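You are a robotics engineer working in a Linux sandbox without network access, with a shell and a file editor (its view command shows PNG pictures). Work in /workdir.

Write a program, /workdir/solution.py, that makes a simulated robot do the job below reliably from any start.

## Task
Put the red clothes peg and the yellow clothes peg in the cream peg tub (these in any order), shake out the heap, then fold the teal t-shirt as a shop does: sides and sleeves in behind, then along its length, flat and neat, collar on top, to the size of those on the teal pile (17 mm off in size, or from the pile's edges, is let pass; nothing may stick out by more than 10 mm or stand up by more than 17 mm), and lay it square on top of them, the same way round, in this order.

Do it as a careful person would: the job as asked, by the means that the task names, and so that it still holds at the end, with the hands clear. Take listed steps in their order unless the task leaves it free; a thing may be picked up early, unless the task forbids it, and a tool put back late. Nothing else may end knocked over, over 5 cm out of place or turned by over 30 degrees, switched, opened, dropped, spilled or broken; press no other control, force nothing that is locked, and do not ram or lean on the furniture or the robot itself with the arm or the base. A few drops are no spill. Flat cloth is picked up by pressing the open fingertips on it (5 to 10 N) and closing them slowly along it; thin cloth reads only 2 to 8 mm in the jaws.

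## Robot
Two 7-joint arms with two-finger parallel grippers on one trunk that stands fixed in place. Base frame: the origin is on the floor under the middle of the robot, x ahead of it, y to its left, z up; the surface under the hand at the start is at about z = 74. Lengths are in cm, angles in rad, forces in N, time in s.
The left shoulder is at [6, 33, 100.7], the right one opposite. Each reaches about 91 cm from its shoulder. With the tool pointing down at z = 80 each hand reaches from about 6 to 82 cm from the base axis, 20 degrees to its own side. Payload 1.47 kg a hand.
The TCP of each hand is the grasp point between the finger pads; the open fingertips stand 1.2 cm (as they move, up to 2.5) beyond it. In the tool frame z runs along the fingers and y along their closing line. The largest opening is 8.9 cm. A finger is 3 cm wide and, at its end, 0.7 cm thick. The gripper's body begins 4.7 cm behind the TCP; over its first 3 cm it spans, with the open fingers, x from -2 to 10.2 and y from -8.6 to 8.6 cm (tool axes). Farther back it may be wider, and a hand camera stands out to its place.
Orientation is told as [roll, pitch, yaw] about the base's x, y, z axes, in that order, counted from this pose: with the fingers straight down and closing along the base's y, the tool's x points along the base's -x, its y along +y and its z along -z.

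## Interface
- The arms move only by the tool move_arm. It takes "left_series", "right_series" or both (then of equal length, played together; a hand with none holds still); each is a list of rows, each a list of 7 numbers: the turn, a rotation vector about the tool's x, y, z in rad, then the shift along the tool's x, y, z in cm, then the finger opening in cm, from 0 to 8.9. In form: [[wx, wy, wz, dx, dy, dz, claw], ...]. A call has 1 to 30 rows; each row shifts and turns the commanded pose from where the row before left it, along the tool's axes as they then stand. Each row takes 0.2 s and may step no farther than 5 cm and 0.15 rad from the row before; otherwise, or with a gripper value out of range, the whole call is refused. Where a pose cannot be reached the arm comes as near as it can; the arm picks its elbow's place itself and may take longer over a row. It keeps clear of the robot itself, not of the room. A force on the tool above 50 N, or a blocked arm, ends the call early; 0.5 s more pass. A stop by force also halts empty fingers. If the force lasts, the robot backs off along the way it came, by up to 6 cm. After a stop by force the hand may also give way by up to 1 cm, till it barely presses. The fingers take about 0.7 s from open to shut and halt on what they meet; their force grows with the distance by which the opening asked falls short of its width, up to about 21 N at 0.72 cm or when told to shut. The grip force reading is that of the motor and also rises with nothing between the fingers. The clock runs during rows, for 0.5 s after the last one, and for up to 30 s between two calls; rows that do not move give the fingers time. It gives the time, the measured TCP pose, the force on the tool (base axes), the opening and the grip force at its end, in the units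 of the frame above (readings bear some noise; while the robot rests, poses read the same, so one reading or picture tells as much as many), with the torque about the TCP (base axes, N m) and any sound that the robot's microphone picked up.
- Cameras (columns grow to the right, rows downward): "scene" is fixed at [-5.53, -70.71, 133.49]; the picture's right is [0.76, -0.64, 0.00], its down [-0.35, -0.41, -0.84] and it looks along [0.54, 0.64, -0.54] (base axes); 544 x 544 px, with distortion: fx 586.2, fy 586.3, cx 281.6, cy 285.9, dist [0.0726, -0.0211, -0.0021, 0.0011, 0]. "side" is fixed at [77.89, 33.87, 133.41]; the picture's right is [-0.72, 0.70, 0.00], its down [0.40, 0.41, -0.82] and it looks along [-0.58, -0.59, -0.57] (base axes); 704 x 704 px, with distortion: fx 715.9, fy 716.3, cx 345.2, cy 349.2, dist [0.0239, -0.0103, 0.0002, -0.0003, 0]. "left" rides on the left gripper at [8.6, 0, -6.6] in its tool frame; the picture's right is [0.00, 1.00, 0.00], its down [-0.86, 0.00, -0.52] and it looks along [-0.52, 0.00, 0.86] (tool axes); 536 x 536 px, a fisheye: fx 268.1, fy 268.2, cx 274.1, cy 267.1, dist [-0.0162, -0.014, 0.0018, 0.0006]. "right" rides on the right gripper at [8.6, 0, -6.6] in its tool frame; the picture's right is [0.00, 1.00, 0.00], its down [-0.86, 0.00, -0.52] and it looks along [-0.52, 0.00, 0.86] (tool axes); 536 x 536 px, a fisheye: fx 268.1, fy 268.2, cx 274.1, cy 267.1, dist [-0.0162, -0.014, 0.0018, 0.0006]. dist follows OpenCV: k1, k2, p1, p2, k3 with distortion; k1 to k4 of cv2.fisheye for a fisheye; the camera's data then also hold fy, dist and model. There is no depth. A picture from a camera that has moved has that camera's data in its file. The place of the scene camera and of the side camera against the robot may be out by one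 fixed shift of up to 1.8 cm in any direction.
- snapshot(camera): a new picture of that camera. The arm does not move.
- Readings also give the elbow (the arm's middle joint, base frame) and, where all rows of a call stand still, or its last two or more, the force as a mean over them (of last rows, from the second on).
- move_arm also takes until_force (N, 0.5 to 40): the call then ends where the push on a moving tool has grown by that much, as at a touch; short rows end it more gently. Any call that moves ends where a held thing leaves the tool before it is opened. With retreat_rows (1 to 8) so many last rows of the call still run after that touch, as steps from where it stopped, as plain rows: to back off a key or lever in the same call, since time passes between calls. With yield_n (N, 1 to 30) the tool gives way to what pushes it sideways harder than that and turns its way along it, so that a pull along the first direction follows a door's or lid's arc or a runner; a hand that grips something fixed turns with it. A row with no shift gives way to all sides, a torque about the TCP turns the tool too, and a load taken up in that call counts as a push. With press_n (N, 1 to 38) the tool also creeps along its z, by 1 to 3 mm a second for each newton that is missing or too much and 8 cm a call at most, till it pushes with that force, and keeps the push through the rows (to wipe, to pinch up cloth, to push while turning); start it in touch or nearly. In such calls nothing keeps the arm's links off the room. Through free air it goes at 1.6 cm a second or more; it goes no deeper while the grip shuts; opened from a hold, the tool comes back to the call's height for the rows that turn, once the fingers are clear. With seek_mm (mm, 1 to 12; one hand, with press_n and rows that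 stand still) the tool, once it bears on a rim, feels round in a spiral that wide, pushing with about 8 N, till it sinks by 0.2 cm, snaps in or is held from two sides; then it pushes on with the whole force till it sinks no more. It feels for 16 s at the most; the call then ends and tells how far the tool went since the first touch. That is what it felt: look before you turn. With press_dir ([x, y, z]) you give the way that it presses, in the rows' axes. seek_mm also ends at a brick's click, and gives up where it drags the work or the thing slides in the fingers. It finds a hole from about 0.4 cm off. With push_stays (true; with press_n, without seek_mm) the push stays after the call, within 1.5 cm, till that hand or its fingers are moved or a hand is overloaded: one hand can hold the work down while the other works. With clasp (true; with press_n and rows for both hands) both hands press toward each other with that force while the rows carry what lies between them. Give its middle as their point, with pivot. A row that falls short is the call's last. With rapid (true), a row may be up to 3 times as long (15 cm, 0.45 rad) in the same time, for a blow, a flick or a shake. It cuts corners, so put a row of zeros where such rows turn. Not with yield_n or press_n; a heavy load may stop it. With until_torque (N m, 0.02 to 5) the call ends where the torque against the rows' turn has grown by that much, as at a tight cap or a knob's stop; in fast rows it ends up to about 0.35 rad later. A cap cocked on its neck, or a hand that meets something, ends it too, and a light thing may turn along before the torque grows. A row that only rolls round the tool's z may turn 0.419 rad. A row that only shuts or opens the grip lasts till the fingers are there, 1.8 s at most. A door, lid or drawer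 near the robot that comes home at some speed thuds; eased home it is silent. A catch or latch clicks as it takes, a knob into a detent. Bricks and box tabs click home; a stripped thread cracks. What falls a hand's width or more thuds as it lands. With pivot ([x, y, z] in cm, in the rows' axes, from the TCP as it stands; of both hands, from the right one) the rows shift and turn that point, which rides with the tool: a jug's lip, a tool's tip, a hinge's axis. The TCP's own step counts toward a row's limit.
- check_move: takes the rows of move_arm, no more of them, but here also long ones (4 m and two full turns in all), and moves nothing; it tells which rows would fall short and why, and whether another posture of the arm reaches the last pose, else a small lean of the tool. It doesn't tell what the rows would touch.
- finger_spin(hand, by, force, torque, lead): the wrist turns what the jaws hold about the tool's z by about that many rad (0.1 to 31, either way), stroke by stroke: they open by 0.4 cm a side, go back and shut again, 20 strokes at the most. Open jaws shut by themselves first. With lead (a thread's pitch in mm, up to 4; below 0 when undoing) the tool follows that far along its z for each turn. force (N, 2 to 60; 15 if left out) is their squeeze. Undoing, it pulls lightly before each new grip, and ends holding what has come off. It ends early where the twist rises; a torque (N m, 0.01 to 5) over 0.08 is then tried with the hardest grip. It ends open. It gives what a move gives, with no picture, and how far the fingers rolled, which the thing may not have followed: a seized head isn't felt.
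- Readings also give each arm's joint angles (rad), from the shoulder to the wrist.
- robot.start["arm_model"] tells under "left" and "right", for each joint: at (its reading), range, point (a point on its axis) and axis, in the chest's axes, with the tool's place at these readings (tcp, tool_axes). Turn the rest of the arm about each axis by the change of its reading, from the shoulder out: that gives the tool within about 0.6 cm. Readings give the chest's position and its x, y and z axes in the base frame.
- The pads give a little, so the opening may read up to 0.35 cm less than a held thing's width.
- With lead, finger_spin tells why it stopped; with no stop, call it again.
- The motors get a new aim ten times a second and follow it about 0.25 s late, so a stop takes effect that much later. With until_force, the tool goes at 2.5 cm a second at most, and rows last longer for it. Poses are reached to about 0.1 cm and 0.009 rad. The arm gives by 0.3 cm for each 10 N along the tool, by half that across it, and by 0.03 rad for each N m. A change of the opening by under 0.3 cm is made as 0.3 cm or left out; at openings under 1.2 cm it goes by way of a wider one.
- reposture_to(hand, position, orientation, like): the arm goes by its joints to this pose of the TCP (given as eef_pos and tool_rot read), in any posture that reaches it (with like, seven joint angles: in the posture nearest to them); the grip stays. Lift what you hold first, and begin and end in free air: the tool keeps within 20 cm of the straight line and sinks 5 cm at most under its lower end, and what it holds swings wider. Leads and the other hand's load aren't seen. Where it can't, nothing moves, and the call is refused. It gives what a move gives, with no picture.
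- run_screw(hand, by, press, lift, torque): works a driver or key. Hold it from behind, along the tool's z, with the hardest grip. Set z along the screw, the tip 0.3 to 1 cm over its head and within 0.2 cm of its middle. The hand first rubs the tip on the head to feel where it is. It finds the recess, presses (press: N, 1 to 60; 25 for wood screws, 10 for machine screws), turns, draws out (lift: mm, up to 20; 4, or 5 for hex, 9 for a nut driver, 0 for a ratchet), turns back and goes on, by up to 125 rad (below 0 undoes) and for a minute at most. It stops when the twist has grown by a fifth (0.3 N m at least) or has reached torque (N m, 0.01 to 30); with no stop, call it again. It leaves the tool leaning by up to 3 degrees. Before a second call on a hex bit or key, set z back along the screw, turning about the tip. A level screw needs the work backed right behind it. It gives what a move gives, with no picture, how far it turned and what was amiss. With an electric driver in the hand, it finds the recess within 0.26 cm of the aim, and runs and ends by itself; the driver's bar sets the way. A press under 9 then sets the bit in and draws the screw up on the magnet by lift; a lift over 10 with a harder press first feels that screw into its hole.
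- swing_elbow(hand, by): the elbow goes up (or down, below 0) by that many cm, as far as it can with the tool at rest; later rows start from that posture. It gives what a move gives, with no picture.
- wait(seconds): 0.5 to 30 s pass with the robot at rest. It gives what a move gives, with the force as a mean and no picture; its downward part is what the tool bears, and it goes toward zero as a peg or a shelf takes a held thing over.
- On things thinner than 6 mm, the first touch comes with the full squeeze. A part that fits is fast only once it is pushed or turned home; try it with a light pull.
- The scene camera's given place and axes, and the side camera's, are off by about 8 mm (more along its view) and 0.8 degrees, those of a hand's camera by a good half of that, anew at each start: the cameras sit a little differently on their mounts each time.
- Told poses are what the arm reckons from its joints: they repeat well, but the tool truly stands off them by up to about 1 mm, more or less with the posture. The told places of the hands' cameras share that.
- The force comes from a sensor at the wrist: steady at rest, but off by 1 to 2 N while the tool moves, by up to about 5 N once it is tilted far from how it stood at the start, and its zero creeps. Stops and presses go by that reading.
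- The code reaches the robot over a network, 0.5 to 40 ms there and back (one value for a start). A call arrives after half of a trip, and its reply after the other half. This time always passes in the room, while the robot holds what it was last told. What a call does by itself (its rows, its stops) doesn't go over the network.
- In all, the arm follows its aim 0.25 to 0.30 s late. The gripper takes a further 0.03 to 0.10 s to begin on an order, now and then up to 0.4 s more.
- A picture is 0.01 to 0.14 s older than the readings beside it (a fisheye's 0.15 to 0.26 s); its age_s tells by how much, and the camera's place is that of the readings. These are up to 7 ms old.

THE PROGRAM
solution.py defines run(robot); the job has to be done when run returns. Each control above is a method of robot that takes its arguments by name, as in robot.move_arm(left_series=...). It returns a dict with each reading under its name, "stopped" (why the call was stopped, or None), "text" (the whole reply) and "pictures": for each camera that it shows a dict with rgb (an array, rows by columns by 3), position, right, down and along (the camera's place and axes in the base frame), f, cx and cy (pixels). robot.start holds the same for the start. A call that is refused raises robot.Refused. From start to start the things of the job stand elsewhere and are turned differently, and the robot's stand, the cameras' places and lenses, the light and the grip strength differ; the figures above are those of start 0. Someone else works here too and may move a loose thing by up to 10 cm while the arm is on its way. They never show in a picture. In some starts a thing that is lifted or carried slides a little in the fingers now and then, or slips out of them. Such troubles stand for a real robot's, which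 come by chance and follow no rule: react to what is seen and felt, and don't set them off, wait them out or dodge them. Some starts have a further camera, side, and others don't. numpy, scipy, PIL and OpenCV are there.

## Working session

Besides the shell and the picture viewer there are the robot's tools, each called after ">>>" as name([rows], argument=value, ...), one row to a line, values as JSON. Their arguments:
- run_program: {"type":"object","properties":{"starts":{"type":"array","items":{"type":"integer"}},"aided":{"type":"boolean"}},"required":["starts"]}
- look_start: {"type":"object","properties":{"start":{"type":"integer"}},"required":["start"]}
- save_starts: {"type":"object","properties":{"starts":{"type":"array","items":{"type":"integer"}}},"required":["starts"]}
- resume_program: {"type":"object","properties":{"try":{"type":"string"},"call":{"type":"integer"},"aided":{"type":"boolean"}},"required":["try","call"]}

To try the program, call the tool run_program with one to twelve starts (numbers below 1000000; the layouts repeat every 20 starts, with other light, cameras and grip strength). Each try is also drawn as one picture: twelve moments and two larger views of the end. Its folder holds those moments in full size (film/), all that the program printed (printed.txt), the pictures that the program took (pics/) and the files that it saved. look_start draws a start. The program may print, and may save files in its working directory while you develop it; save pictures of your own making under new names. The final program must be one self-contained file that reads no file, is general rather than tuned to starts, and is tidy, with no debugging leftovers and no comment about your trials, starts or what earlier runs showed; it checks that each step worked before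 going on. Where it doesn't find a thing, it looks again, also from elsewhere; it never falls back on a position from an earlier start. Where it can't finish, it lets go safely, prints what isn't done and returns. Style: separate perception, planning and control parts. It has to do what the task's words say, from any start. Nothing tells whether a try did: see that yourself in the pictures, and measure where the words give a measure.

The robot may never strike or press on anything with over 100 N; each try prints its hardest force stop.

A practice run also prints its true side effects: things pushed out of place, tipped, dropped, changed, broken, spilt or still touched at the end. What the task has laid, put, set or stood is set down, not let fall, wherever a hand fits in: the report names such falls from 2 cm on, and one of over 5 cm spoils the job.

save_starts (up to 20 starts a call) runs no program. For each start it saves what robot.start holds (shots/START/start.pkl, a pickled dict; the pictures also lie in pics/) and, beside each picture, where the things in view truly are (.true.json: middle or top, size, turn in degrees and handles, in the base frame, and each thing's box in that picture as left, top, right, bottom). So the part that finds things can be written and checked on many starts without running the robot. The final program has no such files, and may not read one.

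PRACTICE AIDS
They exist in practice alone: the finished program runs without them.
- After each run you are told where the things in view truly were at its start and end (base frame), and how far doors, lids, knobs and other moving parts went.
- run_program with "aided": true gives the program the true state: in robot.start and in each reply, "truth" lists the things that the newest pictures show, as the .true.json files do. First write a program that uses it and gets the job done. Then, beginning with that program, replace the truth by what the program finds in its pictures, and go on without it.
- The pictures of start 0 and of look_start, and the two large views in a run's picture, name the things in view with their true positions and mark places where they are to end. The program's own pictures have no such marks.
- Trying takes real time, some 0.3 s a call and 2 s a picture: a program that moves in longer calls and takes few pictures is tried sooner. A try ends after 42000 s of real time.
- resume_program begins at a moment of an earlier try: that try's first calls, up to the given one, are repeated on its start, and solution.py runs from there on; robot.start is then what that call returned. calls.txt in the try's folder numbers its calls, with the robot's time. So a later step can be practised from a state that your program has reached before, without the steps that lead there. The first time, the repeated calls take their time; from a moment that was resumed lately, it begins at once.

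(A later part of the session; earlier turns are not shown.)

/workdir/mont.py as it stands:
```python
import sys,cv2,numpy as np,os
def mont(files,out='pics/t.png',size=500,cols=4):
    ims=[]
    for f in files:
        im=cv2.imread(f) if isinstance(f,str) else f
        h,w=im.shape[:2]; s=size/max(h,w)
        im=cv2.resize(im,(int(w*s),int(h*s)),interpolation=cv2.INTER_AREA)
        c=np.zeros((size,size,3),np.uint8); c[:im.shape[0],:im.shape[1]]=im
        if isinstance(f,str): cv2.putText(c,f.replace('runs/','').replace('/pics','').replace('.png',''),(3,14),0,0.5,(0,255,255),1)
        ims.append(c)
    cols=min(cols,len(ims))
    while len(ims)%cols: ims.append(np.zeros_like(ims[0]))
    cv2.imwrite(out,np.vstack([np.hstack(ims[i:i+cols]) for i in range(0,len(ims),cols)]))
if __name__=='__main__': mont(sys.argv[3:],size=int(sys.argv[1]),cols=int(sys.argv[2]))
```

```bash
cd /workdir && cat src/p7_job.py; cat dev/wrap.py dev/b2.py
```

```text
# ---------------------------------------------------------------------------
# The job
# ---------------------------------------------------------------------------

PEG_SLOTS = {"red": 1.6, "yellow": -1.6}
PEG_TRIES, SPREAD_TRIES, FOLD_TRIES = 5, 16, 4
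SURVEY_MIDDLE = {LEFT: np.array([45.0, 0.0, 0.0]), RIGHT: np.array([44.0, -48.0, 0.0])}
SURVEY_VIEWS = (((0, -5, 108), 0.5 * PI, 0), ((8, 0, 116), PI, 0), ((2, 5, 108), PI, 0.5), ((0, 7, 111), 1.45 * PI, 0))
SIDE_STROKE = 4


class Job:
    """The steps of the job. Each looks at its result, and raises Mishap or Unfinished if that is not right."""

    def __init__(self, robot):
        self.arms = Arms(robot)
        self.cameras = Cameras(robot, self.arms)
        self.board = self.board_home = self.workspace = None

    # Looking

    def survey(self, first_shots):
        """Calibrates both hand cameras from several sides and finds the board."""
        shots = {hand: [first_shots[hand]] for hand in HANDS}
        for offset, yaw, lean in SURVEY_VIEWS:
            self.arms.glide({hand: Pose.of_camera(SURVEY_MIDDLE[hand] + offset, yaw, lean * AHEAD) for hand in HANDS})
            for hand in HANDS:
                shots[hand].append(self.cameras.picture(hand).data)
        for hand in HANDS:
            self.cameras.calibrate(hand, shots[hand])
        self.look_at_board()
        self.board_home = self.board

    def rise_to(self, goals):
        self.arms.glide({hand: [self.arms.aim[hand].but(z=max(self.arms.aim[hand].z, 88)), goal] for hand, goal in goals.items()})

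    def views_of_board(self):
        """Pictures of the board and what is on it: from above, then from other places."""
        middle = np.array([*(self.board.origin if self.board else SURVEY_MIDDLE[RIGHT][:2]), 0])
        for offset, yaw in (((6, 0, 112), PI), ((8, 10, 120), PI), ((0, -6, 114), 0.6 * PI)):
            self.rise_to({LEFT: Pose.of((42, 18), 109.5, PI, opening=WIDE), RIGHT: Pose.of_camera(middle + offset, yaw)})
            yield self.cameras.picture(RIGHT)

    def search(self, name, find):
        for picture in self.views_of_board():
            found = find(picture)
            if found is not None:
                return found, picture
        raise Unfinished(f"the {name} was not found")

    def look_at_board(self):
        self.board, picture = self.search("board", find_board)
        return picture

    def look_at_pile(self, top=PILE_TOP):
        def find(picture):
            return find_pile(picture, self.board, top)

        return find(self.look_at_board()) or self.search("pile", find)[0]

    def look_at_shirt(self):
        y = self.workspace.lane.world([45, 0])[1] if self.workspace else 0.0
        for x, z in ((45, 109.5), (40, 120)):
            self.rise_to({hand: Pose.of((x, y + SIDE[hand] * 13), z, PI, opening=WIDE) for hand in HANDS})
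            for hand in HANDS:
                self.arms.settle_elbow(hand)
            pictures = [self.cameras.picture(hand) for hand in HANDS]
            self.workspace = Workspace(self.board, find_basin(pictures[0]))
            with suppress(Mishap):
                return Silhouette(pictures, self.board)
        raise Unfinished("the shirt was not found")

    # The pegs

    def put_pegs_away(self):
        """Puts in the tub each peg that is not seen there."""
        for colour in PEG_SLOTS:
            self.put_peg_away(colour)

    def put_peg_away(self, colour):
        for tries_left in range(PEG_TRIES, -1, -1):
            tub, picture = self.search("peg tub", find_tub)
            if peg_in_tub(picture, tub, colour):
                return
            if not tries_left:
                raise Unfinished(f"the {colour} peg is not in the tub")
            peg = find_peg(picture, colour) or self.search(f"{colour} peg", lambda picture: find_peg(picture, colour))[0]
            try:
                self.pick_peg(peg, colour)
                self.set_peg_down(PEG_SLOTS[colour])
            except Mishap:
                self.release_peg()

    def pick_peg(self, peg, colour):
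        def over(place):
            return Pose.of(place.origin, 85.5, PI + wrapped(place.angle, PI), opening=3.6)

        floor = BOARD_TOP if (np.abs(self.board.local(peg.origin)) < BOARD_HALF).all() else TABLE
        self.arms.reach({RIGHT: over(peg)})
        close_up = find_peg(self.cameras.picture(RIGHT), colour, floor)
        if close_up is None or distance(close_up.origin, peg.origin) > 3:
            raise Mishap("the peg has been moved")
        self.arms.reach({RIGHT: [over(close_up).but(z=82), over(close_up).but(z=floor + 2.6)]}, STEADY)
        self.arms.lower_to_touch(RIGHT, floor + 0.23, 6)
        self.arms.set_opening([RIGHT], 0)
        self.arms.carry({RIGHT: self.arms.aim[RIGHT].but(z=82.5)})

    def set_peg_down(self, slot):
        tub = find_tub(self.cameras.picture(RIGHT))
        for place in ((-6, 0), (-10, -5)):
            if tub is None:
                self.arms.carry({RIGHT: Pose.of(self.board.world((0, 10)) + place, 88, PI)})
                tub = find_tub(self.cameras.picture(RIGHT))
        if tub is None:
            raise Mishap("the peg tub is not in view")
        tub = Place(tub.origin, wrapped(tub.angle, PI / 2))
        above = Pose.of(tub.world([0, slot]), BOARD_TOP + TUB_HEIGHT + 1.6, PI + tub.angle)
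        self.arms.carry({RIGHT: above})
        self.arms.carry({RIGHT: above.but(z=BOARD_TOP + 2.2)}, GENTLE)
        self.arms.lower_to_touch(RIGHT, BOARD_TOP + 0.2, 3)
        self.arms.set_opening([RIGHT], 2.4)
        self.arms.glide({RIGHT: self.arms.aim[RIGHT].but(z=86)}, STEADY)

    def release_peg(self):
        """After a mishap with a peg: sets it down if it is still held, and lets go."""
        if self.arms.holding():
            self.arms.lower_to_touch(RIGHT, TABLE + 0.2, 3)
            self.arms.let_go([RIGHT])

    # Spreading the shirt out

    def spread_out(self):
        """Takes the shirt up and lays it out until it lies flat on its face, hem far; gives its outline and frame."""
        shakes = lays = 0
        for _ in range(SPREAD_TRIES):
            seen = self.look_at_shirt()
            lying = seen.lying()
            if ready_to_fold(lying, self.workspace.lane):
                return seen, lying.place
            pinches = hem_pinches(lying.hem, lying.face_up) if lying and lays < 3 else {}
            try:
                if pinches and all(self.workspace.can_pinch(pinch.at) for pinch in pinches.values()):
                    shakes, lays = 0, lays + 1
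                    self.lay_by_hem(self.turn_round(pinches) if hands_would_cross(pinches) else pinches)
                else:
                    shakes, lays = shakes + 1, 0
                    spread_wide = box_around(seen.outline)[2] > 21
                    self.shake_out(end_pinches(seen, self.workspace, shakes % 3 == 0 or (shakes % 3 == 2 and spread_wide)))
            except Mishap:
                self.put_down()
        raise Unfinished("the shirt would not lie flat")

    def take_up(self, pinches, lane, along, z, widest=np.inf):
        starts, hold = self.workspace.plan_hold(pinches, lane)
        self.arms.pinch(starts, pinches)
        hold = hold._replace(span=min(distance(self.arms.aim[LEFT].at, self.arms.aim[RIGHT].at), widest))
        self.arms.carry(hold.lift_route(self.arms.aim, along, z))
        return hold

    def lay_down(self, hold, route):
        self.arms.carry(hold.route(*route))
        self.arms.stroke(hold.lane.along, dict.fromkeys(HANDS, 0.8), 3)

    def shake_out(self, pinches):
        """Shakes the shirt while it hangs slack, draws it taut, and lays it down toward the robot."""
        hold = self.take_up(pinches, self.workspace.lane, 42, 113, widest=30)
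        hold = hold._replace(span=max(hold.span, 26))
        jerks = hold.route(*[(45, 124), (45, 124), (41, 113), (41, 113)] * 3)
        self.arms.check_grip(HANDS, self.arms.play(jerks, rapid=True))
        taut, rows = hold._replace(span=46), int((46 - hold.span) / 0.7) + 1
        self.arms.play({hand: straight(self.arms.aim[hand], taut.pose(hand, 41, 113), rows) for hand in HANDS}, until_force=3)
        self.arms.check_grip(HANDS)
        hold = hold._replace(span=distance(self.arms.aim[LEFT].at, self.arms.aim[RIGHT].at) - 1.0)
        self.arms.carry(hold.route((43, 113), (60, 113), (62, 107), (45, 87.5), (28, 75.6)), 21)
        self.arms.let_go()

    def lay_by_hem(self, pinches):
        hold = self.take_up(pinches, self.workspace.lane, 16, 118.6)
        hold = hold._replace(span=hold.span + HEM_STRETCH)
        self.lay_down(hold, [(18, 115.6), (30, 108.6), (HEM_AT - 5.5, 76.6), (HEM_AT - 2, 74.9)])

    def turn_round(self, pinches):
        """Takes the hem with the hands changed over and puts it down crosswise; gives the pinches that can now be made."""
        lane = self.workspace.lane
        crosswise = Place(lane.world([47, 0]), lane.angle + PI / 2)
        hold = self.take_up(changed_over(pinches), crosswise, -4, 114)
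        self.lay_down(hold, [(-9.5, 107), (-9.5, 95), (5, 76.6), (8, 74.9)])
        hem = self.look_at_shirt().hem()
        if hem is None or distance(hem.mean(0), crosswise.world([10, 0])) > 6:
            raise Mishap("the hem did not come down flat")
        return hem_pinches(hem, face_up=True)

    def put_down(self):
        """After a mishap: lays what the hands still hold on the table and lets go."""
        aim, lane = self.arms.aim, self.workspace.lane
        lifted = [hand for hand in self.arms.holding() if aim[hand].z > 95]
        if len(lifted) == 1:
            hand, = lifted
            other, = set(HANDS) - {hand}
            self.rise_to({other: Pose.of((35, SIDE[other] * 42), 112, PI, opening=WIDE)})
            self.arms.glide({hand: Pose.of(lane.world([62, -SIDE[hand] * 4]), 120, PI)}, STEADY)
            self.arms.glide({hand: Pose.of(lane.world([28, SIDE[hand] * 10]), 76, PI)}, STEADY)
        elif lifted:
            hold = Hold(lane, min(distance(aim[LEFT].at, aim[RIGHT].at), 30), {hand: aim[hand].yaw for hand in HANDS})
            self.arms.glide(hold.route((55, 105), (30, 77)), STEADY)
        self.arms.let_go()

    # Folding and stacking

    def fold_over(self, folds, rows, stroke):
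        pinches = {hand: fold.pinch for hand, fold in folds.items()}
        self.arms.pinch(self.workspace.pinch_poses(pinches), pinches)
        paths = {hand: fold_path(hand, self.arms.aim[hand], fold, rows) for hand, fold in folds.items()}
        if not self.arms.play(paths, rapid=True):
            self.arms.glide({hand: path[-1].but(lean=UPRIGHT) for hand, path in paths.items()}, GENTLE)
        self.arms.stroke(pinches[LEFT].sweep, {hand: fold.height for hand, fold in folds.items()}, stroke)
        return self.look_at_shirt()

    def fold(self, seen, shirt):
        for side in (-1, 1):
            seen = self.fold_over(side_fold(seen, shirt, side), 10, SIDE_STROKE)
            if any(abs(max(side * seen.extent(shirt, 1, *band)) - CREASE) > 2.0 for band in ((4, 16), (24, 36))):
                raise Mishap("a side did not fold in straight")
        seen = self.fold_over(length_fold(seen, shirt), 14, 4)
        if np.ptp(seen.extent(shirt, 0, -6, 6)) > 25:
            raise Mishap("the shirt did not fold in half")
        return seen

    def stack(self, seen, shirt):
        pile = self.look_at_pile()
        self.push_board(board_shift(self.board, pile.place, seen))
        pile = self.look_at_pile()
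        packet = packet_frame(self.look_at_shirt(), shirt)
        pinches = packet_pinches(packet)
        starts, hold = self.workspace.plan_hold(pinches, pile.place)
        self.arms.pinch(starts, pinches)
        self.arms.carry({hand: [self.arms.aim[hand].moved(packet.along * along, up) for along, up in ((3, 8), (10, 22), (10, 28))]
                         for hand in HANDS})
        route = stacking_route(hold)
        self.arms.carry({hand: route[hand][0] for hand in HANDS}, 13)
        self.arms.carry({hand: route[hand][1:] for hand in HANDS}, GENTLE)
        self.arms.play(leaving_path(hold))
        if not lies_square(self.look_at_pile(STACK_TOP), pile):
            raise Unfinished("the shirt does not lie square on the pile")

    def push_board(self, shift):
        if abs(shift @ self.board.across) > 1.0:
            down, along, up = push_route(self.board, shift)
            self.arms.glide({RIGHT: down})
            self.arms.glide({RIGHT: along}, 7)
            self.arms.glide({RIGHT: up})

    def put_board_back(self):
        for _ in range(3):
            along, across = self.board.local(self.board_home.origin)
            if abs(across) < 1.5 and abs(along) < 4.0:
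                return
            self.push_board(self.board_home.origin - self.board.origin)
            self.look_at_board()
        raise Unfinished("the board is not back in its place")

    def fold_and_stack(self):
        for _ in range(FOLD_TRIES):
            try:
                seen, shirt = self.spread_out()
                self.stack(self.fold(seen, shirt), shirt)
                return
            except Mishap:
                self.put_down()
            finally:
                self.put_board_back()
        raise Unfinished("the shirt is not folded and on the pile")


def run(robot):
    job = Job(robot)
    try:
        job.survey(robot.start["pictures"])
        job.put_pegs_away()
        job.fold_and_stack()
        job.put_pegs_away()
    except (Unfinished, Mishap, robot.Refused) as trouble:
        job.arms.let_go()
        print("Not done:", trouble)


# ======================= development wrapper =======================
import os, sys, time, pickle, traceback
_LOG = open('log.txt', 'w'); _T0 = time.time()
np.set_printoptions(precision=2, suppress=True, linewidth=250)
def log(*a): print(*a, file=_LOG, flush=True)
def start_no(): return int(os.getcwd().split('start')[-1].split('_')[0])
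def where():
    names = []; f = sys._getframe(1)
    while f:
        if type(f.f_locals.get('self')).__name__ == 'Job' and not f.f_code.co_name.startswith('<'): names.append(f.f_code.co_name)
        f = f.f_back
    return [n for n in names[::-1] if n not in ('fold_and_stack', 'rise_to', 'views_of_board', 'search')] or ['-']
class Timeout(BaseException): pass
BUDGET = 9000
class Proxy:
    def __init__(s, r): s.r = r; s.start = r.start; s.Refused = r.Refused; s.n = 0; s.job = None; s.cam = 'side' if 'side' in r.start['pictures'] else 'scene'; s.truth = None
    def move_arm(s, **k):
        if time.time() - _T0 > BUDGET: raise Timeout()
        t0 = time.time(); r = s.r.move_arm(**k); s.n += 1; w = where()
        hs = [h for h in HANDS if h + '_series' in k]
        extra = ' | '.join(l for l in r['text'].split('\n') if not l.startswith(('time', 'left_', 'right_', 'chest')) and 'joints allow' not in l and not l.startswith('stopped'))
        log(f"#{s.n} t={r['time']} rt={time.time()-t0:.0f} n={len(k[hs[0]+'_series'])} {'/'.join(w[-2:])}", *[f"{h[0].upper()}{np.round(r[h+'_eef_pos'],1).tolist()} F{r[h+'_ft_force']} g{r[h+'_finger_gap']} e{np.round(r[h+'_elbow']).astype(int).tolist()}" for h in hs],
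            *[f'{a}={b}' for a, b in k.items() if 'series' not in a and a != 'rapid'], (r['stopped'] or '')[:90], extra[:250])
        if s.job and s.job.arms.holding() and any(r[h + '_finger_gap'] > .08 for h in hs) and 'peg' not in ''.join(w) and 'press_n' not in k: s.outside(w[-1])
        return r
    def reposture_to(s, **k):
        t0 = time.time()
        try: r = s.r.reposture_to(**k)
        except s.Refused as e: log('   reposture refused', e); raise
        s.n += 1; h = k['hand']; log(f"#{s.n} t={r['time']} rt={time.time()-t0:.0f} reposture {h}", s.job.arms.reading[h + '_joint angles'], '->', r[h + '_joint angles'], r[h + '_elbow'], np.subtract(r[h + '_eef_pos'], k['position']))
        return r
    def outside(s, tag):
        r = s.r.snapshot(camera=s.cam); s.n += 1
        cv2.imwrite(f'o{s.n:03d}_{tag}.jpg', r['pictures'][s.cam]['rgb'][..., ::-1])
    def snapshot(s, camera):
        r = s.r.snapshot(camera=camera); s.n += 1; w = where(); s.truth = r.get('truth')
        pickle.dump(dict(r['pictures'][camera], truth=r.get('truth'), mount=s.job.cameras.mounts[camera], gap=s.job.arms.gap(camera), board=s.job.board and tuple(s.job.board), where=w), open(f'v{s.n:03d}_{camera}.pkl', 'wb'))
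        t = [t for t in r.get('truth') or [] if t['name'] == 'teal t-shirt']
        log(f'#{s.n} snap {camera}', '/'.join(w[-2:]), {k: t[0][k] for k in ('own_corners', 'neck', 'lies_open', 'top_z') if k in t[0]} if t and camera == RIGHT and 'peg' not in ''.join(w) and 'survey' not in w else '')
        if camera == RIGHT and ('look_at_shirt' in w or 'stack' in w): s.outside('look')
        return r
def _spy(owner, name, show):
    f = getattr(owner, name) if isinstance(owner, type) else owner[name]
    def g(*a, **k):
        r = f(*a, **k); log('   >', name, show(r, *a)); return r
    if isinstance(owner, type): setattr(owner, name, g)
    else: owner[name] = g
_spy(Silhouette, 'lying', lambda r, s: r and ('UP' if r.face_up else 'dn', 'FLAT' if r.flat else 'hem', round(distance(*r.hem), 1), r.place.origin, round(wrapped(r.place.angle - PI), 3)))
_spy(globals(), 'hands_would_cross', lambda r, *a: ('TURN' if r else 'HEM', [p.at for p in a[0].values()]))
_spy(globals(), 'side_fold', lambda r, s, sh, side: (side, [s.extent(sh, 1, *band) for band in ((2, 8), (10, 20), (24, 30), (32, 38))]))
_spy(globals(), 'length_fold', lambda r, s, sh: (0, [s.extent(sh, 1, *band) for band in ((2, 8), (10, 20), (24, 30), (32, 38))]))
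_spy(globals(), 'end_pinches', lambda r, *a: (a[2], [p.at for p in r.values()]))
_spy(globals(), 'find_pile', lambda r, *a: r)
_spy(globals(), 'find_board', lambda r, *a: r)
_spy(globals(), 'packet_frame', lambda r, s, sh: (r, 'len', s.extent(r, 0, 4.5, 6), s.extent(r, 0, -6, -4.5), 'w', s.extent(r, 1, 2, 6), s.extent(r, 1, 12, 16)))
_mi = Mishap.__init__
def _mishap(s, *a): log('   !! Mishap', a, where()); _mi(s, *a)
Mishap.__init__ = _mishap
_ji = Job.__init__
def _job(s, robot): _ji(s, robot); robot.job = s
Job.__init__ = _job
_run = run
def variant(n): pass
def main(p): _run(p)
def run(robot):
    variant(start_no())
    try: main(Proxy(robot))
    except Timeout: log('TIMEOUT'); print('dev timeout')
    except Exception: log(traceback.format_exc()); print('CRASH')
    log('END', round(time.time() - _T0))

ORDER = [118, 113, 102, 100, 106, 103, 110, 104, 107, 109, 112, 119]
def variant(n):
    global HEM_STRETCH, SIDE_STROKE, SECOND_SLEEVE_HEIGHT
    k = ORDER.index(n) if n in ORDER else 0
    HEM_STRETCH = [0, 0.7][k % 2]; SIDE_STROKE, SECOND_SLEEVE_HEIGHT = [(4, 1.7), (2, 2.1)][k // 2 % 2]
    log('VAR', HEM_STRETCH, SIDE_STROKE, SECOND_SLEEVE_HEIGHT)
def dev_views(self, pile):
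    for off in ((2, -7, 104), (2, 7, 104), (11, 0, 104)):
        self.arms.glide({RIGHT: Pose.of_camera(np.array([*pile.place.origin, 0]) + off, PI)})
        self.cameras.picture(RIGHT)
Job.dev_views = dev_views
def dev_pats(self, pile):
    for u, v in ((0, 0), (4, 0), (0, 4.5), (0, -4.5), (-4, 0)):
        p = Pose.of(pile.place.world([u, v]), 84.0, PI + pile.place.angle, opening=3.0)
        self.arms.glide({RIGHT: p}, STEADY)
        self.arms.lower_to_touch(RIGHT, 79.8, 8)
        self.arms.glide({RIGHT: p}, GENTLE)
Job.dev_pats = dev_pats
def main(p):
    _run(p); job = p.job
    if DONE:
        pile = job.look_at_pile(STACK_TOP)
        job.dev_views(pile)
        if ORDER.index(start_no()) % 3 != 2:
            job.dev_pats(pile); job.dev_views(pile)
DONE = []
_ls = lies_square
def lies_square(a, b):
    r = _ls(a, b); DONE.append(r); log('   > square', r, b.place.local(a.place.origin), a.place.angle - b.place.angle, a.length - b.length, a.width - b.width); return r
BUDGET = 8400
```

```bash
cd /workdir && cat dev/ed.py dev/dry.py dev/fin.py dev/steps.py dev/hang.py; grep -h "stack/\|/stack\|packet_frame\|square" runs/017_start104/log.txt | cut -c1-260 | head -40
```

```text
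def edit(f,*pairs):
    s=open(f).read()
    for p in pairs:
        if len(p)==2:
            assert s.count(p[0])==1,(f,p[0],s.count(p[0])); s=s.replace(*p)
        else:
            a=s.index(p[0]); b=s.index(p[1],a) if p[1] else len(s); s=s[:a]+p[2]+s[b:]
    open(f,'w').write(s)

def fake(job, kind, place, printed=False):
    half = [(0, 15.9), (26.5, 16), (25.5, 18.5), (32, 22.5), (40.3, 12.5), (43.5, 5.3), (42.3, 2.7)]
    poly = np.array(half + [(42, 0)] + [(v, -u) for v, u in half[::-1]], np.float32)
    s = Silhouette.__new__(Silhouette); v = TopView.__new__(TopView); v.cell = .15; v.corner = np.array([12., -42.])
    x, y = np.meshgrid(np.arange(12, 84, .15), np.arange(-42, 42, .15), indexing='ij'); v.points = np.stack([x, y], -1)
    m = np.zeros(x.shape, np.uint8); cv2.fillPoly(m, [np.round(v.cells(place.world(poly))[:, ::-1]).astype(np.int32)], 1); m = m > 0
    a, c = np.moveaxis(place.local(v.points), -1, 0)
    m &= {'flat': a > -9, 'flap': a < 31, 'short': a < 22, 'f1': c > -9.3, 'f2': abs(c) < 9.3, 'packet': (abs(c) < 9.3) & (a > 21.8), 'rope': abs(c) < 4}[kind]
    s.view = v; s.outline = v.outline(m); s.points = v.points[m]; s.field = np.clip(v.depth(m) / OUTLINE_PLAY, -1, 1)
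    s.printed = v.points[m & (abs(a - 20) < 1.5) & (abs(c - 2.6) < 2) & printed]
    return s
_look = Job.look_at_shirt
SCRIPT = []
def _fake_look(self):
    _look(self); kind, x, dy, a, pr = SCRIPT.pop(0)
    return fake(self, kind, Place(self.workspace.lane.world([x, dy]), a + self.workspace.lane.angle), pr)
Job.look_at_shirt = _fake_look
Arms.holding = lambda s: [h for h in HANDS if s.aim[h].opening == 0]
Proxy.outside = lambda s, t: None
_pp = packet_pinches
packet_pinches = lambda p: {h: q._replace(floor=83) for h, q in _pp(p).items()}
_play = Arms.play
def _dry_play(s, paths, **o):
    if 'press_n' in o and s.aim[LEFT].z > 80: o.pop('press_n')
    return _play(s, paths, **o)
Arms.play = _dry_play
def script(k):
    A = [('flap', 50, 0, PI, False)]; B = [('flap', 50, 0, PI, True), ('short', 47, 10, -PI / 2, True)]
    C = [('flat', 68, 0, PI, True), ('short', 47, 10, -PI / 2, True)]
    D = [('flap', 42, -19, PI / 2, True)]; E = [('flap', 42, 18, -PI / 2, True)]; F = [('flap', 26, 0, 0, True)]
    T = [('flat', 68, 0, PI, False), ('f1', 68, 0, PI, False), ('f2', 68, 0, PI, False), ('packet', 68, 0, PI, False), ('packet', 68, 0, PI, False)]
    S = [('rope', 69, 0, PI + .1, False)]
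    return [S + B + T, C + T, S + A + T, B + T, D + E + T, F + C + T][k]
_carry = Job.lay_down
def _lay_down(self, hold, route):
    if abs(hold.lane.angle) > 1:
        for z in (107, 95):
            for c in (-12, -15, -18, -21):
                P = {h: straight(self.arms.aim[h], hold.pose(h, c, z), 8) for h in HANDS}
                t = self.arms.robot.r.check_move(**{h + '_series': rows_along([self.arms.aim[h]] + P[h]) for h in HANDS})['text']
                log('   check', z, c, t[:130].replace('\n', ' '))
    _carry(self, hold, route)
Job.lay_down = _lay_down
_fo = Job.fold_over
_fp = fold_path
def main(p):
    job = Job(p); job.survey(p.start['pictures']); k = ORDER.index(start_no())
    SCRIPT[:] = script(k)
    seen, shirt = job.spread_out()
    for side in (-1, 1): seen = job.fold_over(side_fold(seen, shirt, side), 10, 4)
    folds = length_fold(seen, shirt); pinches = {hand: fold.pinch for hand, fold in folds.items()}
    pinch = job.arms.pinch
    def pinch_and_check(*a):
        pinch(*a)
        for dx in (1.5, 3, 4.5, 6):
            P = {h: fold_path(h, job.arms.aim[h], f._replace(landing=f.landing - (dx, 0)), 14) for h, f in folds.items()}
            log('   check fold', dx, p.r.check_move(**{h + '_series': rows_along([job.arms.aim[h]] + P[h]) for h in HANDS})['text'][:130].replace('\n', ' '))
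    job.arms.pinch = pinch_and_check
    seen = job.fold_over(folds, 14, 4); job.arms.pinch = pinch
    try: job.stack(seen, shirt)
    finally: job.put_board_back()
ORDER = [18, 13, 2, 10, 3, 6]
BUDGET = 1500
"""fin.py run starts... : final stack in the true pile frame"""
exec(open('/workdir/dev/tvs.py').read().split("if __name__")[0])
run=sys.argv[1]; ims=[]
for s in sys.argv[2:]:
    d=f'runs/{run}_start{s}'
    fs=[f for f in sorted(glob.glob(d+'/v*_right.pkl')) if 'stack' in pk(f)['where'] and 'look_at_shirt' not in pk(f)['where']]
    P,p=pic(fs[-1]); T=p.get('truth') or []
    pile=[t for t in T if 'folded' in t['name'] and t['centre'][2]>77.3]
    if pile: c=np.array(pile[0]['centre'][:2]); a=np.radians(pile[0]['yaw']+90)
    else:
        Q,q=pic(fs[-2]); pl=find_pile(Q,find_board(Q)).place; c,a=pl
    fr=Place(c,a); res=.06
    u,v=np.meshgrid(np.arange(15,-15,-res),np.arange(15,-15,-res),indexing='ij'); w=fr.world(np.stack([u,v],-1))
    im=cv2.remap(P.rgb,P.pixels(np.dstack([w,np.full_like(u,80.3)])).astype(np.float32),None,cv2.INTER_CUBIC)[...,::-1].copy()
    im=enh(im,130/np.median(P.rgb[P.usable()>0].max(-1)))
    q=lambda x,y:(int((15-y)/res),int((15-x)/res))
    cv2.rectangle(im,q(11.45,9.45),q(-11.45,-9.45),(0,0,255),1)
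    cv2.putText(im,f'{run}_{s}',(3,22),0,.8,(0,0,0),2); ims.append(im)
    for t in T:
        if t['name']=='teal t-shirt': print(s,'corners',fr.local(np.array(t['corners'])[:,:2]).round(1).tolist(),'top',t['top_z'],'neck',fr.local(t['neck'][:2]).round(1),'hem',fr.local(np.array(t['own_corners'])[:2,:2]).round(1).tolist())
mont(ims,size=400,cols=4 if len(ims)>6 else 3)
"""steps.py run starts... : last four looks (flat, side 1, side 2, halved) + stack, in the shirt's frame"""
exec(open('/workdir/dev/tvs.py').read().split("if __name__")[0])
def looks(d):
    fs=[f for f in sorted(glob.glob(d+'/v*_right.pkl')) if 'look_at_shirt' in pk(f)['where']]
    k=max(i for i,f in enumerate(fs) if 'spread_out' in pk(f)['where'])
    return fs[k:]
def sil(f):
    n=int(f.split('/v')[-1][:3]); P,p=pic(f); Lp,_=pic(f.replace(f'v{n:03d}_right',f'v{n-1:03d}_left'))
    return Silhouette([Lp,P],Place(*p['board'])),Lp,P,p
def view(fr,Lp,P,p,a0,a1,w,z=74.6,res=.1):
    u,v=np.meshgrid(np.arange(a1,a0,-res),np.arange(w,-w,-res),indexing='ij'); W=fr.world(np.stack([u,v],-1)); W3=np.dstack([W,np.full_like(u,z)])
    ims=[cv2.remap(Q.rgb,Q.pixels(W3).astype(np.float32),None,cv2.INTER_CUBIC)[...,::-1].astype(np.float32)*130/np.median(Q.rgb[Q.usable()>0].max(-1)) for Q in (Lp,P)]
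    im=enh(np.where((W[...,1]>(Lp.position[1]+P.position[1])/2)[...,None],ims[0],ims[1]))
    q=lambda x,y:(int((w-y)/res),int((a1-x)/res))
    for s in (1,-1): cv2.line(im,q(a0,s*9.45),q(a1,s*9.45),(0,0,255),1)
    for t in p.get('truth') or []:
        if t['name']=='teal t-shirt':
            for c,col in zip(t['own_corners']+[t['neck']],[(0,0,255),(0,0,255),(255,0,255),(255,0,255),(255,255,255)]): cv2.circle(im,q(*fr.local(c[:2])),4,col,1)
    return im
if __name__=='__main__':
    run=sys.argv[1]; rows=[]
    for s in sys.argv[2:]:
        d=f'runs/{run}_start{s}'; fs=looks(d); S=[sil(f) for f in fs[:4]]; fr=S[0][0].lying().place
        ims=[view(fr,*x[1:],-2,47,w) for x,w in zip(S,(25,25,14,14))]
        row=np.hstack(ims); cv2.putText(row,f'{run}_{s}',(3,22),0,.8,(0,0,0),2); rows.append(row)
    im=np.vstack(rows); k=min(1,1500/im.shape[0]); cv2.imwrite('pics/t.png',cv2.resize(im,None,fx=k,fy=k,interpolation=cv2.INTER_AREA))
import sys,glob,cv2,numpy as np
sys.path.insert(0,'/workdir')
from mont import mont
run=sys.argv[1]; idx=[int(i) for i in sys.argv[2].split(',')]; ims=[]
for s in sys.argv[3:]:
    fs=sorted(glob.glob(f'runs/{run}_start{s}/o*_stack.jpg')); ref=cv2.imread(sorted(glob.glob(f'runs/{run}_start{s}/o*_look.jpg'))[-2]).astype(float)
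    teal=lambda im:(im[...,2]<.66*(im[...,0]+im[...,1])/2)&(im[...,1]>25)
    for i in idx:
        im=cv2.imread(fs[i]); m=(teal(im.astype(float))&~(cv2.dilate(teal(ref).astype(np.uint8),np.ones((9,9)))>0)).astype(np.uint8)
        m=cv2.morphologyEx(m,cv2.MORPH_OPEN,np.ones((5,5))); n,l,st,c=cv2.connectedComponentsWithStats(m)
        x,y=c[1+st[1:,4].argmax()].astype(int) if n>1 else (352,352)
        im=cv2.copyMakeBorder(im,130,130,130,130,0)[y:y+260,x:x+260]
        im=cv2.resize(np.clip(255*(im/255*1.8)**.85,0,255).astype(np.uint8),(400,400),interpolation=cv2.INTER_CUBIC); cv2.putText(im,f'{s}/{i}',(3,20),0,.7,(0,0,255),2); ims.append(im)
mont(ims,size=400,cols=4)
#118 t=161.7 rt=7 n=11 stack/push_board R[41.2, -69.0, 75.4] F[-0.4, -0.1, -0.2] g8.7 e[23, -41, 124]  
#119 t=164.7 rt=13 n=12 stack/push_board R[44.9, -52.7, 75.5] F[0.0, -1.5, 0.3] g8.7 e[20, -34, 127]  
#120 t=165.8 rt=4 n=3 stack/push_board R[44.7, -54.7, 91.4] F[-0.3, 0.3, -0.4] g8.7 e[10, -36, 130]  
#124 t=171.0 rt=7 n=6 stack/look_at_shirt L[44.9, 10.6, 111.9] F[-0.3, 0.3, -0.2] g8.77 e[8, 32, 130] R[45.0, -15.5, 111.9] F[-0.1, 0.1, -0.3] g8.7 e[7, -34, 130]  
#125 snap left stack/look_at_shirt 
#126 snap right stack/look_at_shirt {'own_corners': [[24.2, 4.2, 74.2], [24.7, -5.2, 74.5], [35.1, -4.4, 76.3], [36.5, -4.2, 74.8]], 'neck': [26.1, -1.3, 74.2], 'lies_open': 0.27, 'top_z': 77.9}
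   > packet_frame (Place(origin=array([46.01, -1.31]), angle=3.1100841244231905), 'len', array([ 0.08, 21.11]), array([-0.01, 21.72]), 'w', array([-9.31,  9.33]), array([-9.13,  9.19]))
   > square False [-0.04 -0.73] 0.02940349068258387 0.9448682972604665 3.1182128490357535
```

```bash
cd /workdir && grep -h " stack " runs/017_start104/log.txt runs/017_start100/log.txt | cut -c1-260; cat dev/mock.py; cat dev/stereo.py
```

```text
#128 t=174.6 rt=65 n=10 stack L[46.0, 5.0, 77.5] F[-0.4, -0.3, 0.9] g4.99 e[18, 24, 126] R[45.5, -7.7, 77.3] F[-0.3, -0.2, 0.9] g4.99 e[18, -25, 127]  
#129 t=176.6 rt=133 n=7 stack L[43.9, 5.0, 77.4] F[1.7, -0.1, 5.2] g0.64 e[17, 24, 127] R[43.5, -7.5, 77.3] F[1.8, 1.3, 5.3] g0.64 e[17, -26, 127] press_n=6  
#130 t=178.8 rt=93 n=8 stack L[33.6, 5.5, 105.0] F[-0.2, -0.8, -0.4] g0.64 e[3, 35, 130] R[33.2, -7.3, 104.9] F[-0.4, 0.9, -0.3] g0.64 e[1, -36, 130]  
#132 t=183.2 rt=184 n=19 stack L[57.1, -33.3, 103.9] F[-0.1, -1.4, -0.7] g0.61 e[22, 13, 116] R[56.8, -47.5, 104.1] F[-0.3, 1.6, -0.1] g0.61 e[6, -38, 130]  
#134 t=186.9 rt=188 n=15 stack L[35.0, -33.4, 82.7] F[1.0, -0.8, 2.2] g0.61 e[11, 8, 116] R[34.4, -46.9, 82.7] F[0.9, 0.6, 0.8] g0.61 e[-5, -38, 128]  
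#136 t=189.5 rt=64 n=6 stack L[34.4, -33.5, 92.9] F[-0.3, -0.1, 0.0] g4.96 e[13, 9, 117] R[34.1, -46.9, 93.0] F[-0.1, 0.5, -0.2] g4.99 e[-9, -36, 127]  
#128 t=166.4 rt=27 n=10 stack L[44.6, 4.1, 77.5] F[0.0, 0.0, 1.5] g5.0 e[19, 26, 126] R[44.8, -8.8, 77.5] F[-1.1, -0.6, 0.8] g5.0 e[18, -26, 127]  
#129 t=168.3 rt=104 n=7 stack L[42.5, 3.9, 77.4] F[2.1, -0.1, 4.8] g0.64 e[19, 26, 127] R[42.8, -8.7, 77.4] F[1.4, -0.9, 5.2] g0.76 e[17, -26, 128] press_n=6  
#130 t=170.5 rt=127 n=8 stack L[32.2, 3.8, 105.0] F[-0.1, -0.2, -0.2] g0.64 e[1, 33, 130] R[32.5, -9.0, 105.0] F[-0.5, -0.4, -0.4] g0.72 e[0, -36, 130]  
#132 t=175.3 rt=186 n=18 stack L[57.3, -33.1, 103.7] F[-0.3, -0.1, -0.1] g0.52 e[23, 14, 115] R[57.3, -47.4, 104.1] F[-1.0, 0.9, 0.2] g0.72 e[6, -37, 130]  
#134 t=178.9 rt=199 n=15 stack L[35.0, -34.0, 82.7] F[0.5, -0.1, 1.5] g0.52 e[10, 7, 115] R[35.0, -47.4, 82.8] F[-0.3, 0.1, 0.7] g0.72 e[-4, -38, 128]  
#136 t=181.6 rt=58 n=6 stack L[34.4, -34.1, 92.9] F[-0.2, 0.2, 0.1] g5.0 e[14, 9, 116] R[34.5, -47.4, 92.9] F[-0.9, -0.4, -0.1] g5.0 e[-7, -34, 128]  
import os,sys,pickle,numpy as np
from scipy.spatial.transform import Rotation as R
src=open('/workdir/solution.py').read()
class Refused(Exception): pass
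class Mock:
    Refused=Refused
    def __init__(s):
        s.start=pickle.load(open('/workdir/shots/0/start.pkl','rb')); s.r={k:v for k,v in s.start.items() if k!='pictures'}; s.r['stopped']=None; s.r['text']=''
        s.pic={h:pickle.load(open(f'/workdir/runs/011_start0/v_t4_right.pkl' if h=='right' else '/workdir/runs/007_start0/v_flat_left.pkl','rb')) for h in ('left','right')}
        s.pic['right']=pickle.load(open('/workdir/runs/008_start1/v_b0_right.pkl','rb'))
    def move_arm(s,**k):
        D=np.diag([-1.,1,-1]); s.r=dict(s.r)
        for h in ('left','right'):
            rows=k.get(h+'_series')
            if rows is None: continue
            assert 1<=len(rows)<=30
            A=R.from_euler('xyz',s.r[h+'_tool_rot']).as_matrix()@D; p=np.array(s.r[h+'_eef_pos'])
            m=3 if k.get('rapid') else 1
            for r in rows:
                if np.linalg.norm(r[:3])>.15*m or np.linalg.norm(r[3:6])>5*m or not 0<=r[6]<=8.9: raise Refused(str(np.round(r,2)))
                p=p+A@r[3:6]; A=A@R.from_rotvec(r[:3]).as_matrix()
            s.r[h+'_eef_pos']=p.tolist(); s.r[h+'_tool_rot']=R.from_matrix(A@D).as_euler('xyz').tolist(); s.r[h+'_finger_gap']=round(max(r[6],.3),2)
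        s.r['time']=round(s.r['time']+.2*len(rows or k['left_series'])+.5,1)
        return s.r
    def reposture_to(s,**k): return s.r
    def check_move(s,**k): return dict(text='ok')
    def snapshot(s,camera): return dict(pictures={camera:s.pic[camera]})
for n in sys.argv[1:]:
    os.makedirs(f'/tmp/mock_start{n}',exist_ok=True); os.chdir(f'/tmp/mock_start{n}')
    g={}; exec(compile(src,'solution.py','exec'),g); g['calibrate_mount']=lambda s:np.zeros(6)
    g['run'](Mock())
"""stereo.py run starts: height map of the final stack from the dev_views"""
exec(open('/workdir/dev/tvs.py').read().split("if __name__")[0])
from scipy.ndimage import median_filter
def height(fs,fr,res=.12):
    Ps=[pic(f)[0] for f in fs]
    u,v=np.meshgrid(np.arange(14,-14,-res),np.arange(14,-14,-res),indexing='ij'); w=fr.world(np.stack([u,v],-1))
    G=[]
    for P in Ps:
        g=np.log(P.rgb.astype(np.float32).mean(-1)+5); g=cv2.GaussianBlur(g,(0,0),.8)-cv2.GaussianBlur(g,(0,0),4); G.append(g/np.sqrt(cv2.GaussianBlur(g*g,(0,0),4)+1e-5))
    zs=np.arange(79,84,.08); S=[]
    for z in zs:
        I=[cv2.remap(g,P.pixels(np.dstack([w,np.full_like(u,z)])).astype(np.float32),None,cv2.INTER_LINEAR) for g,P in zip(G,Ps)]
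        S.append(cv2.GaussianBlur(I[0]*I[1]+I[0]*I[2]+I[1]*I[2],(0,0),7))
    H=median_filter(zs[np.argmax(S,0)],9); P=Ps[0]
    im=cv2.remap(P.rgb,P.pixels(np.dstack([w,H])).astype(np.float32),None,cv2.INTER_CUBIC)[...,::-1].copy()
    return H,u,v,enh(im,130/np.median(P.rgb[P.usable()>0].max(-1)))
if __name__=='__main__':
  run=sys.argv[1]; ims=[]
  for s in sys.argv[2:]:
    fs=[f for f in sorted(glob.glob(f'runs/{run}_start{s}/v*_right.pkl')) if 'dev_views' in pk(f)['where']]
    for k in range(0,len(fs),3):
        T=pk(fs[k])['truth']; pile=[t for t in T if 'folded' in t['name'] and t['centre'][2]>77.3]
        fr=Place(np.array(pile[0]['centre'][:2]),np.radians(pile[0]['yaw']+90)) if pile else fr
        H,u,v,im=height(fs[k:k+3],fr); m=(abs(u+.8)<9.3)&(abs(v)<7.8)
        print(s,k//3,'true top',[t['top_z'] for t in T if t['name']=='teal t-shirt'],'pct 10/50/90/99',np.percentile(H[m],[10,50,90,99]).round(1))
        c=cv2.applyColorMap(np.clip((H-79.5)/3.5*255,0,255).astype(np.uint8),cv2.COLORMAP_TURBO); c[~((abs(u)<11.45)&(abs(v)<9.45))]//=3
        cv2.putText(c,f'{s}/{k//3}',(3,18),0,.6,(255,255,255),2); ims+=[c]
  mont(ims,size=260,cols=6)
```

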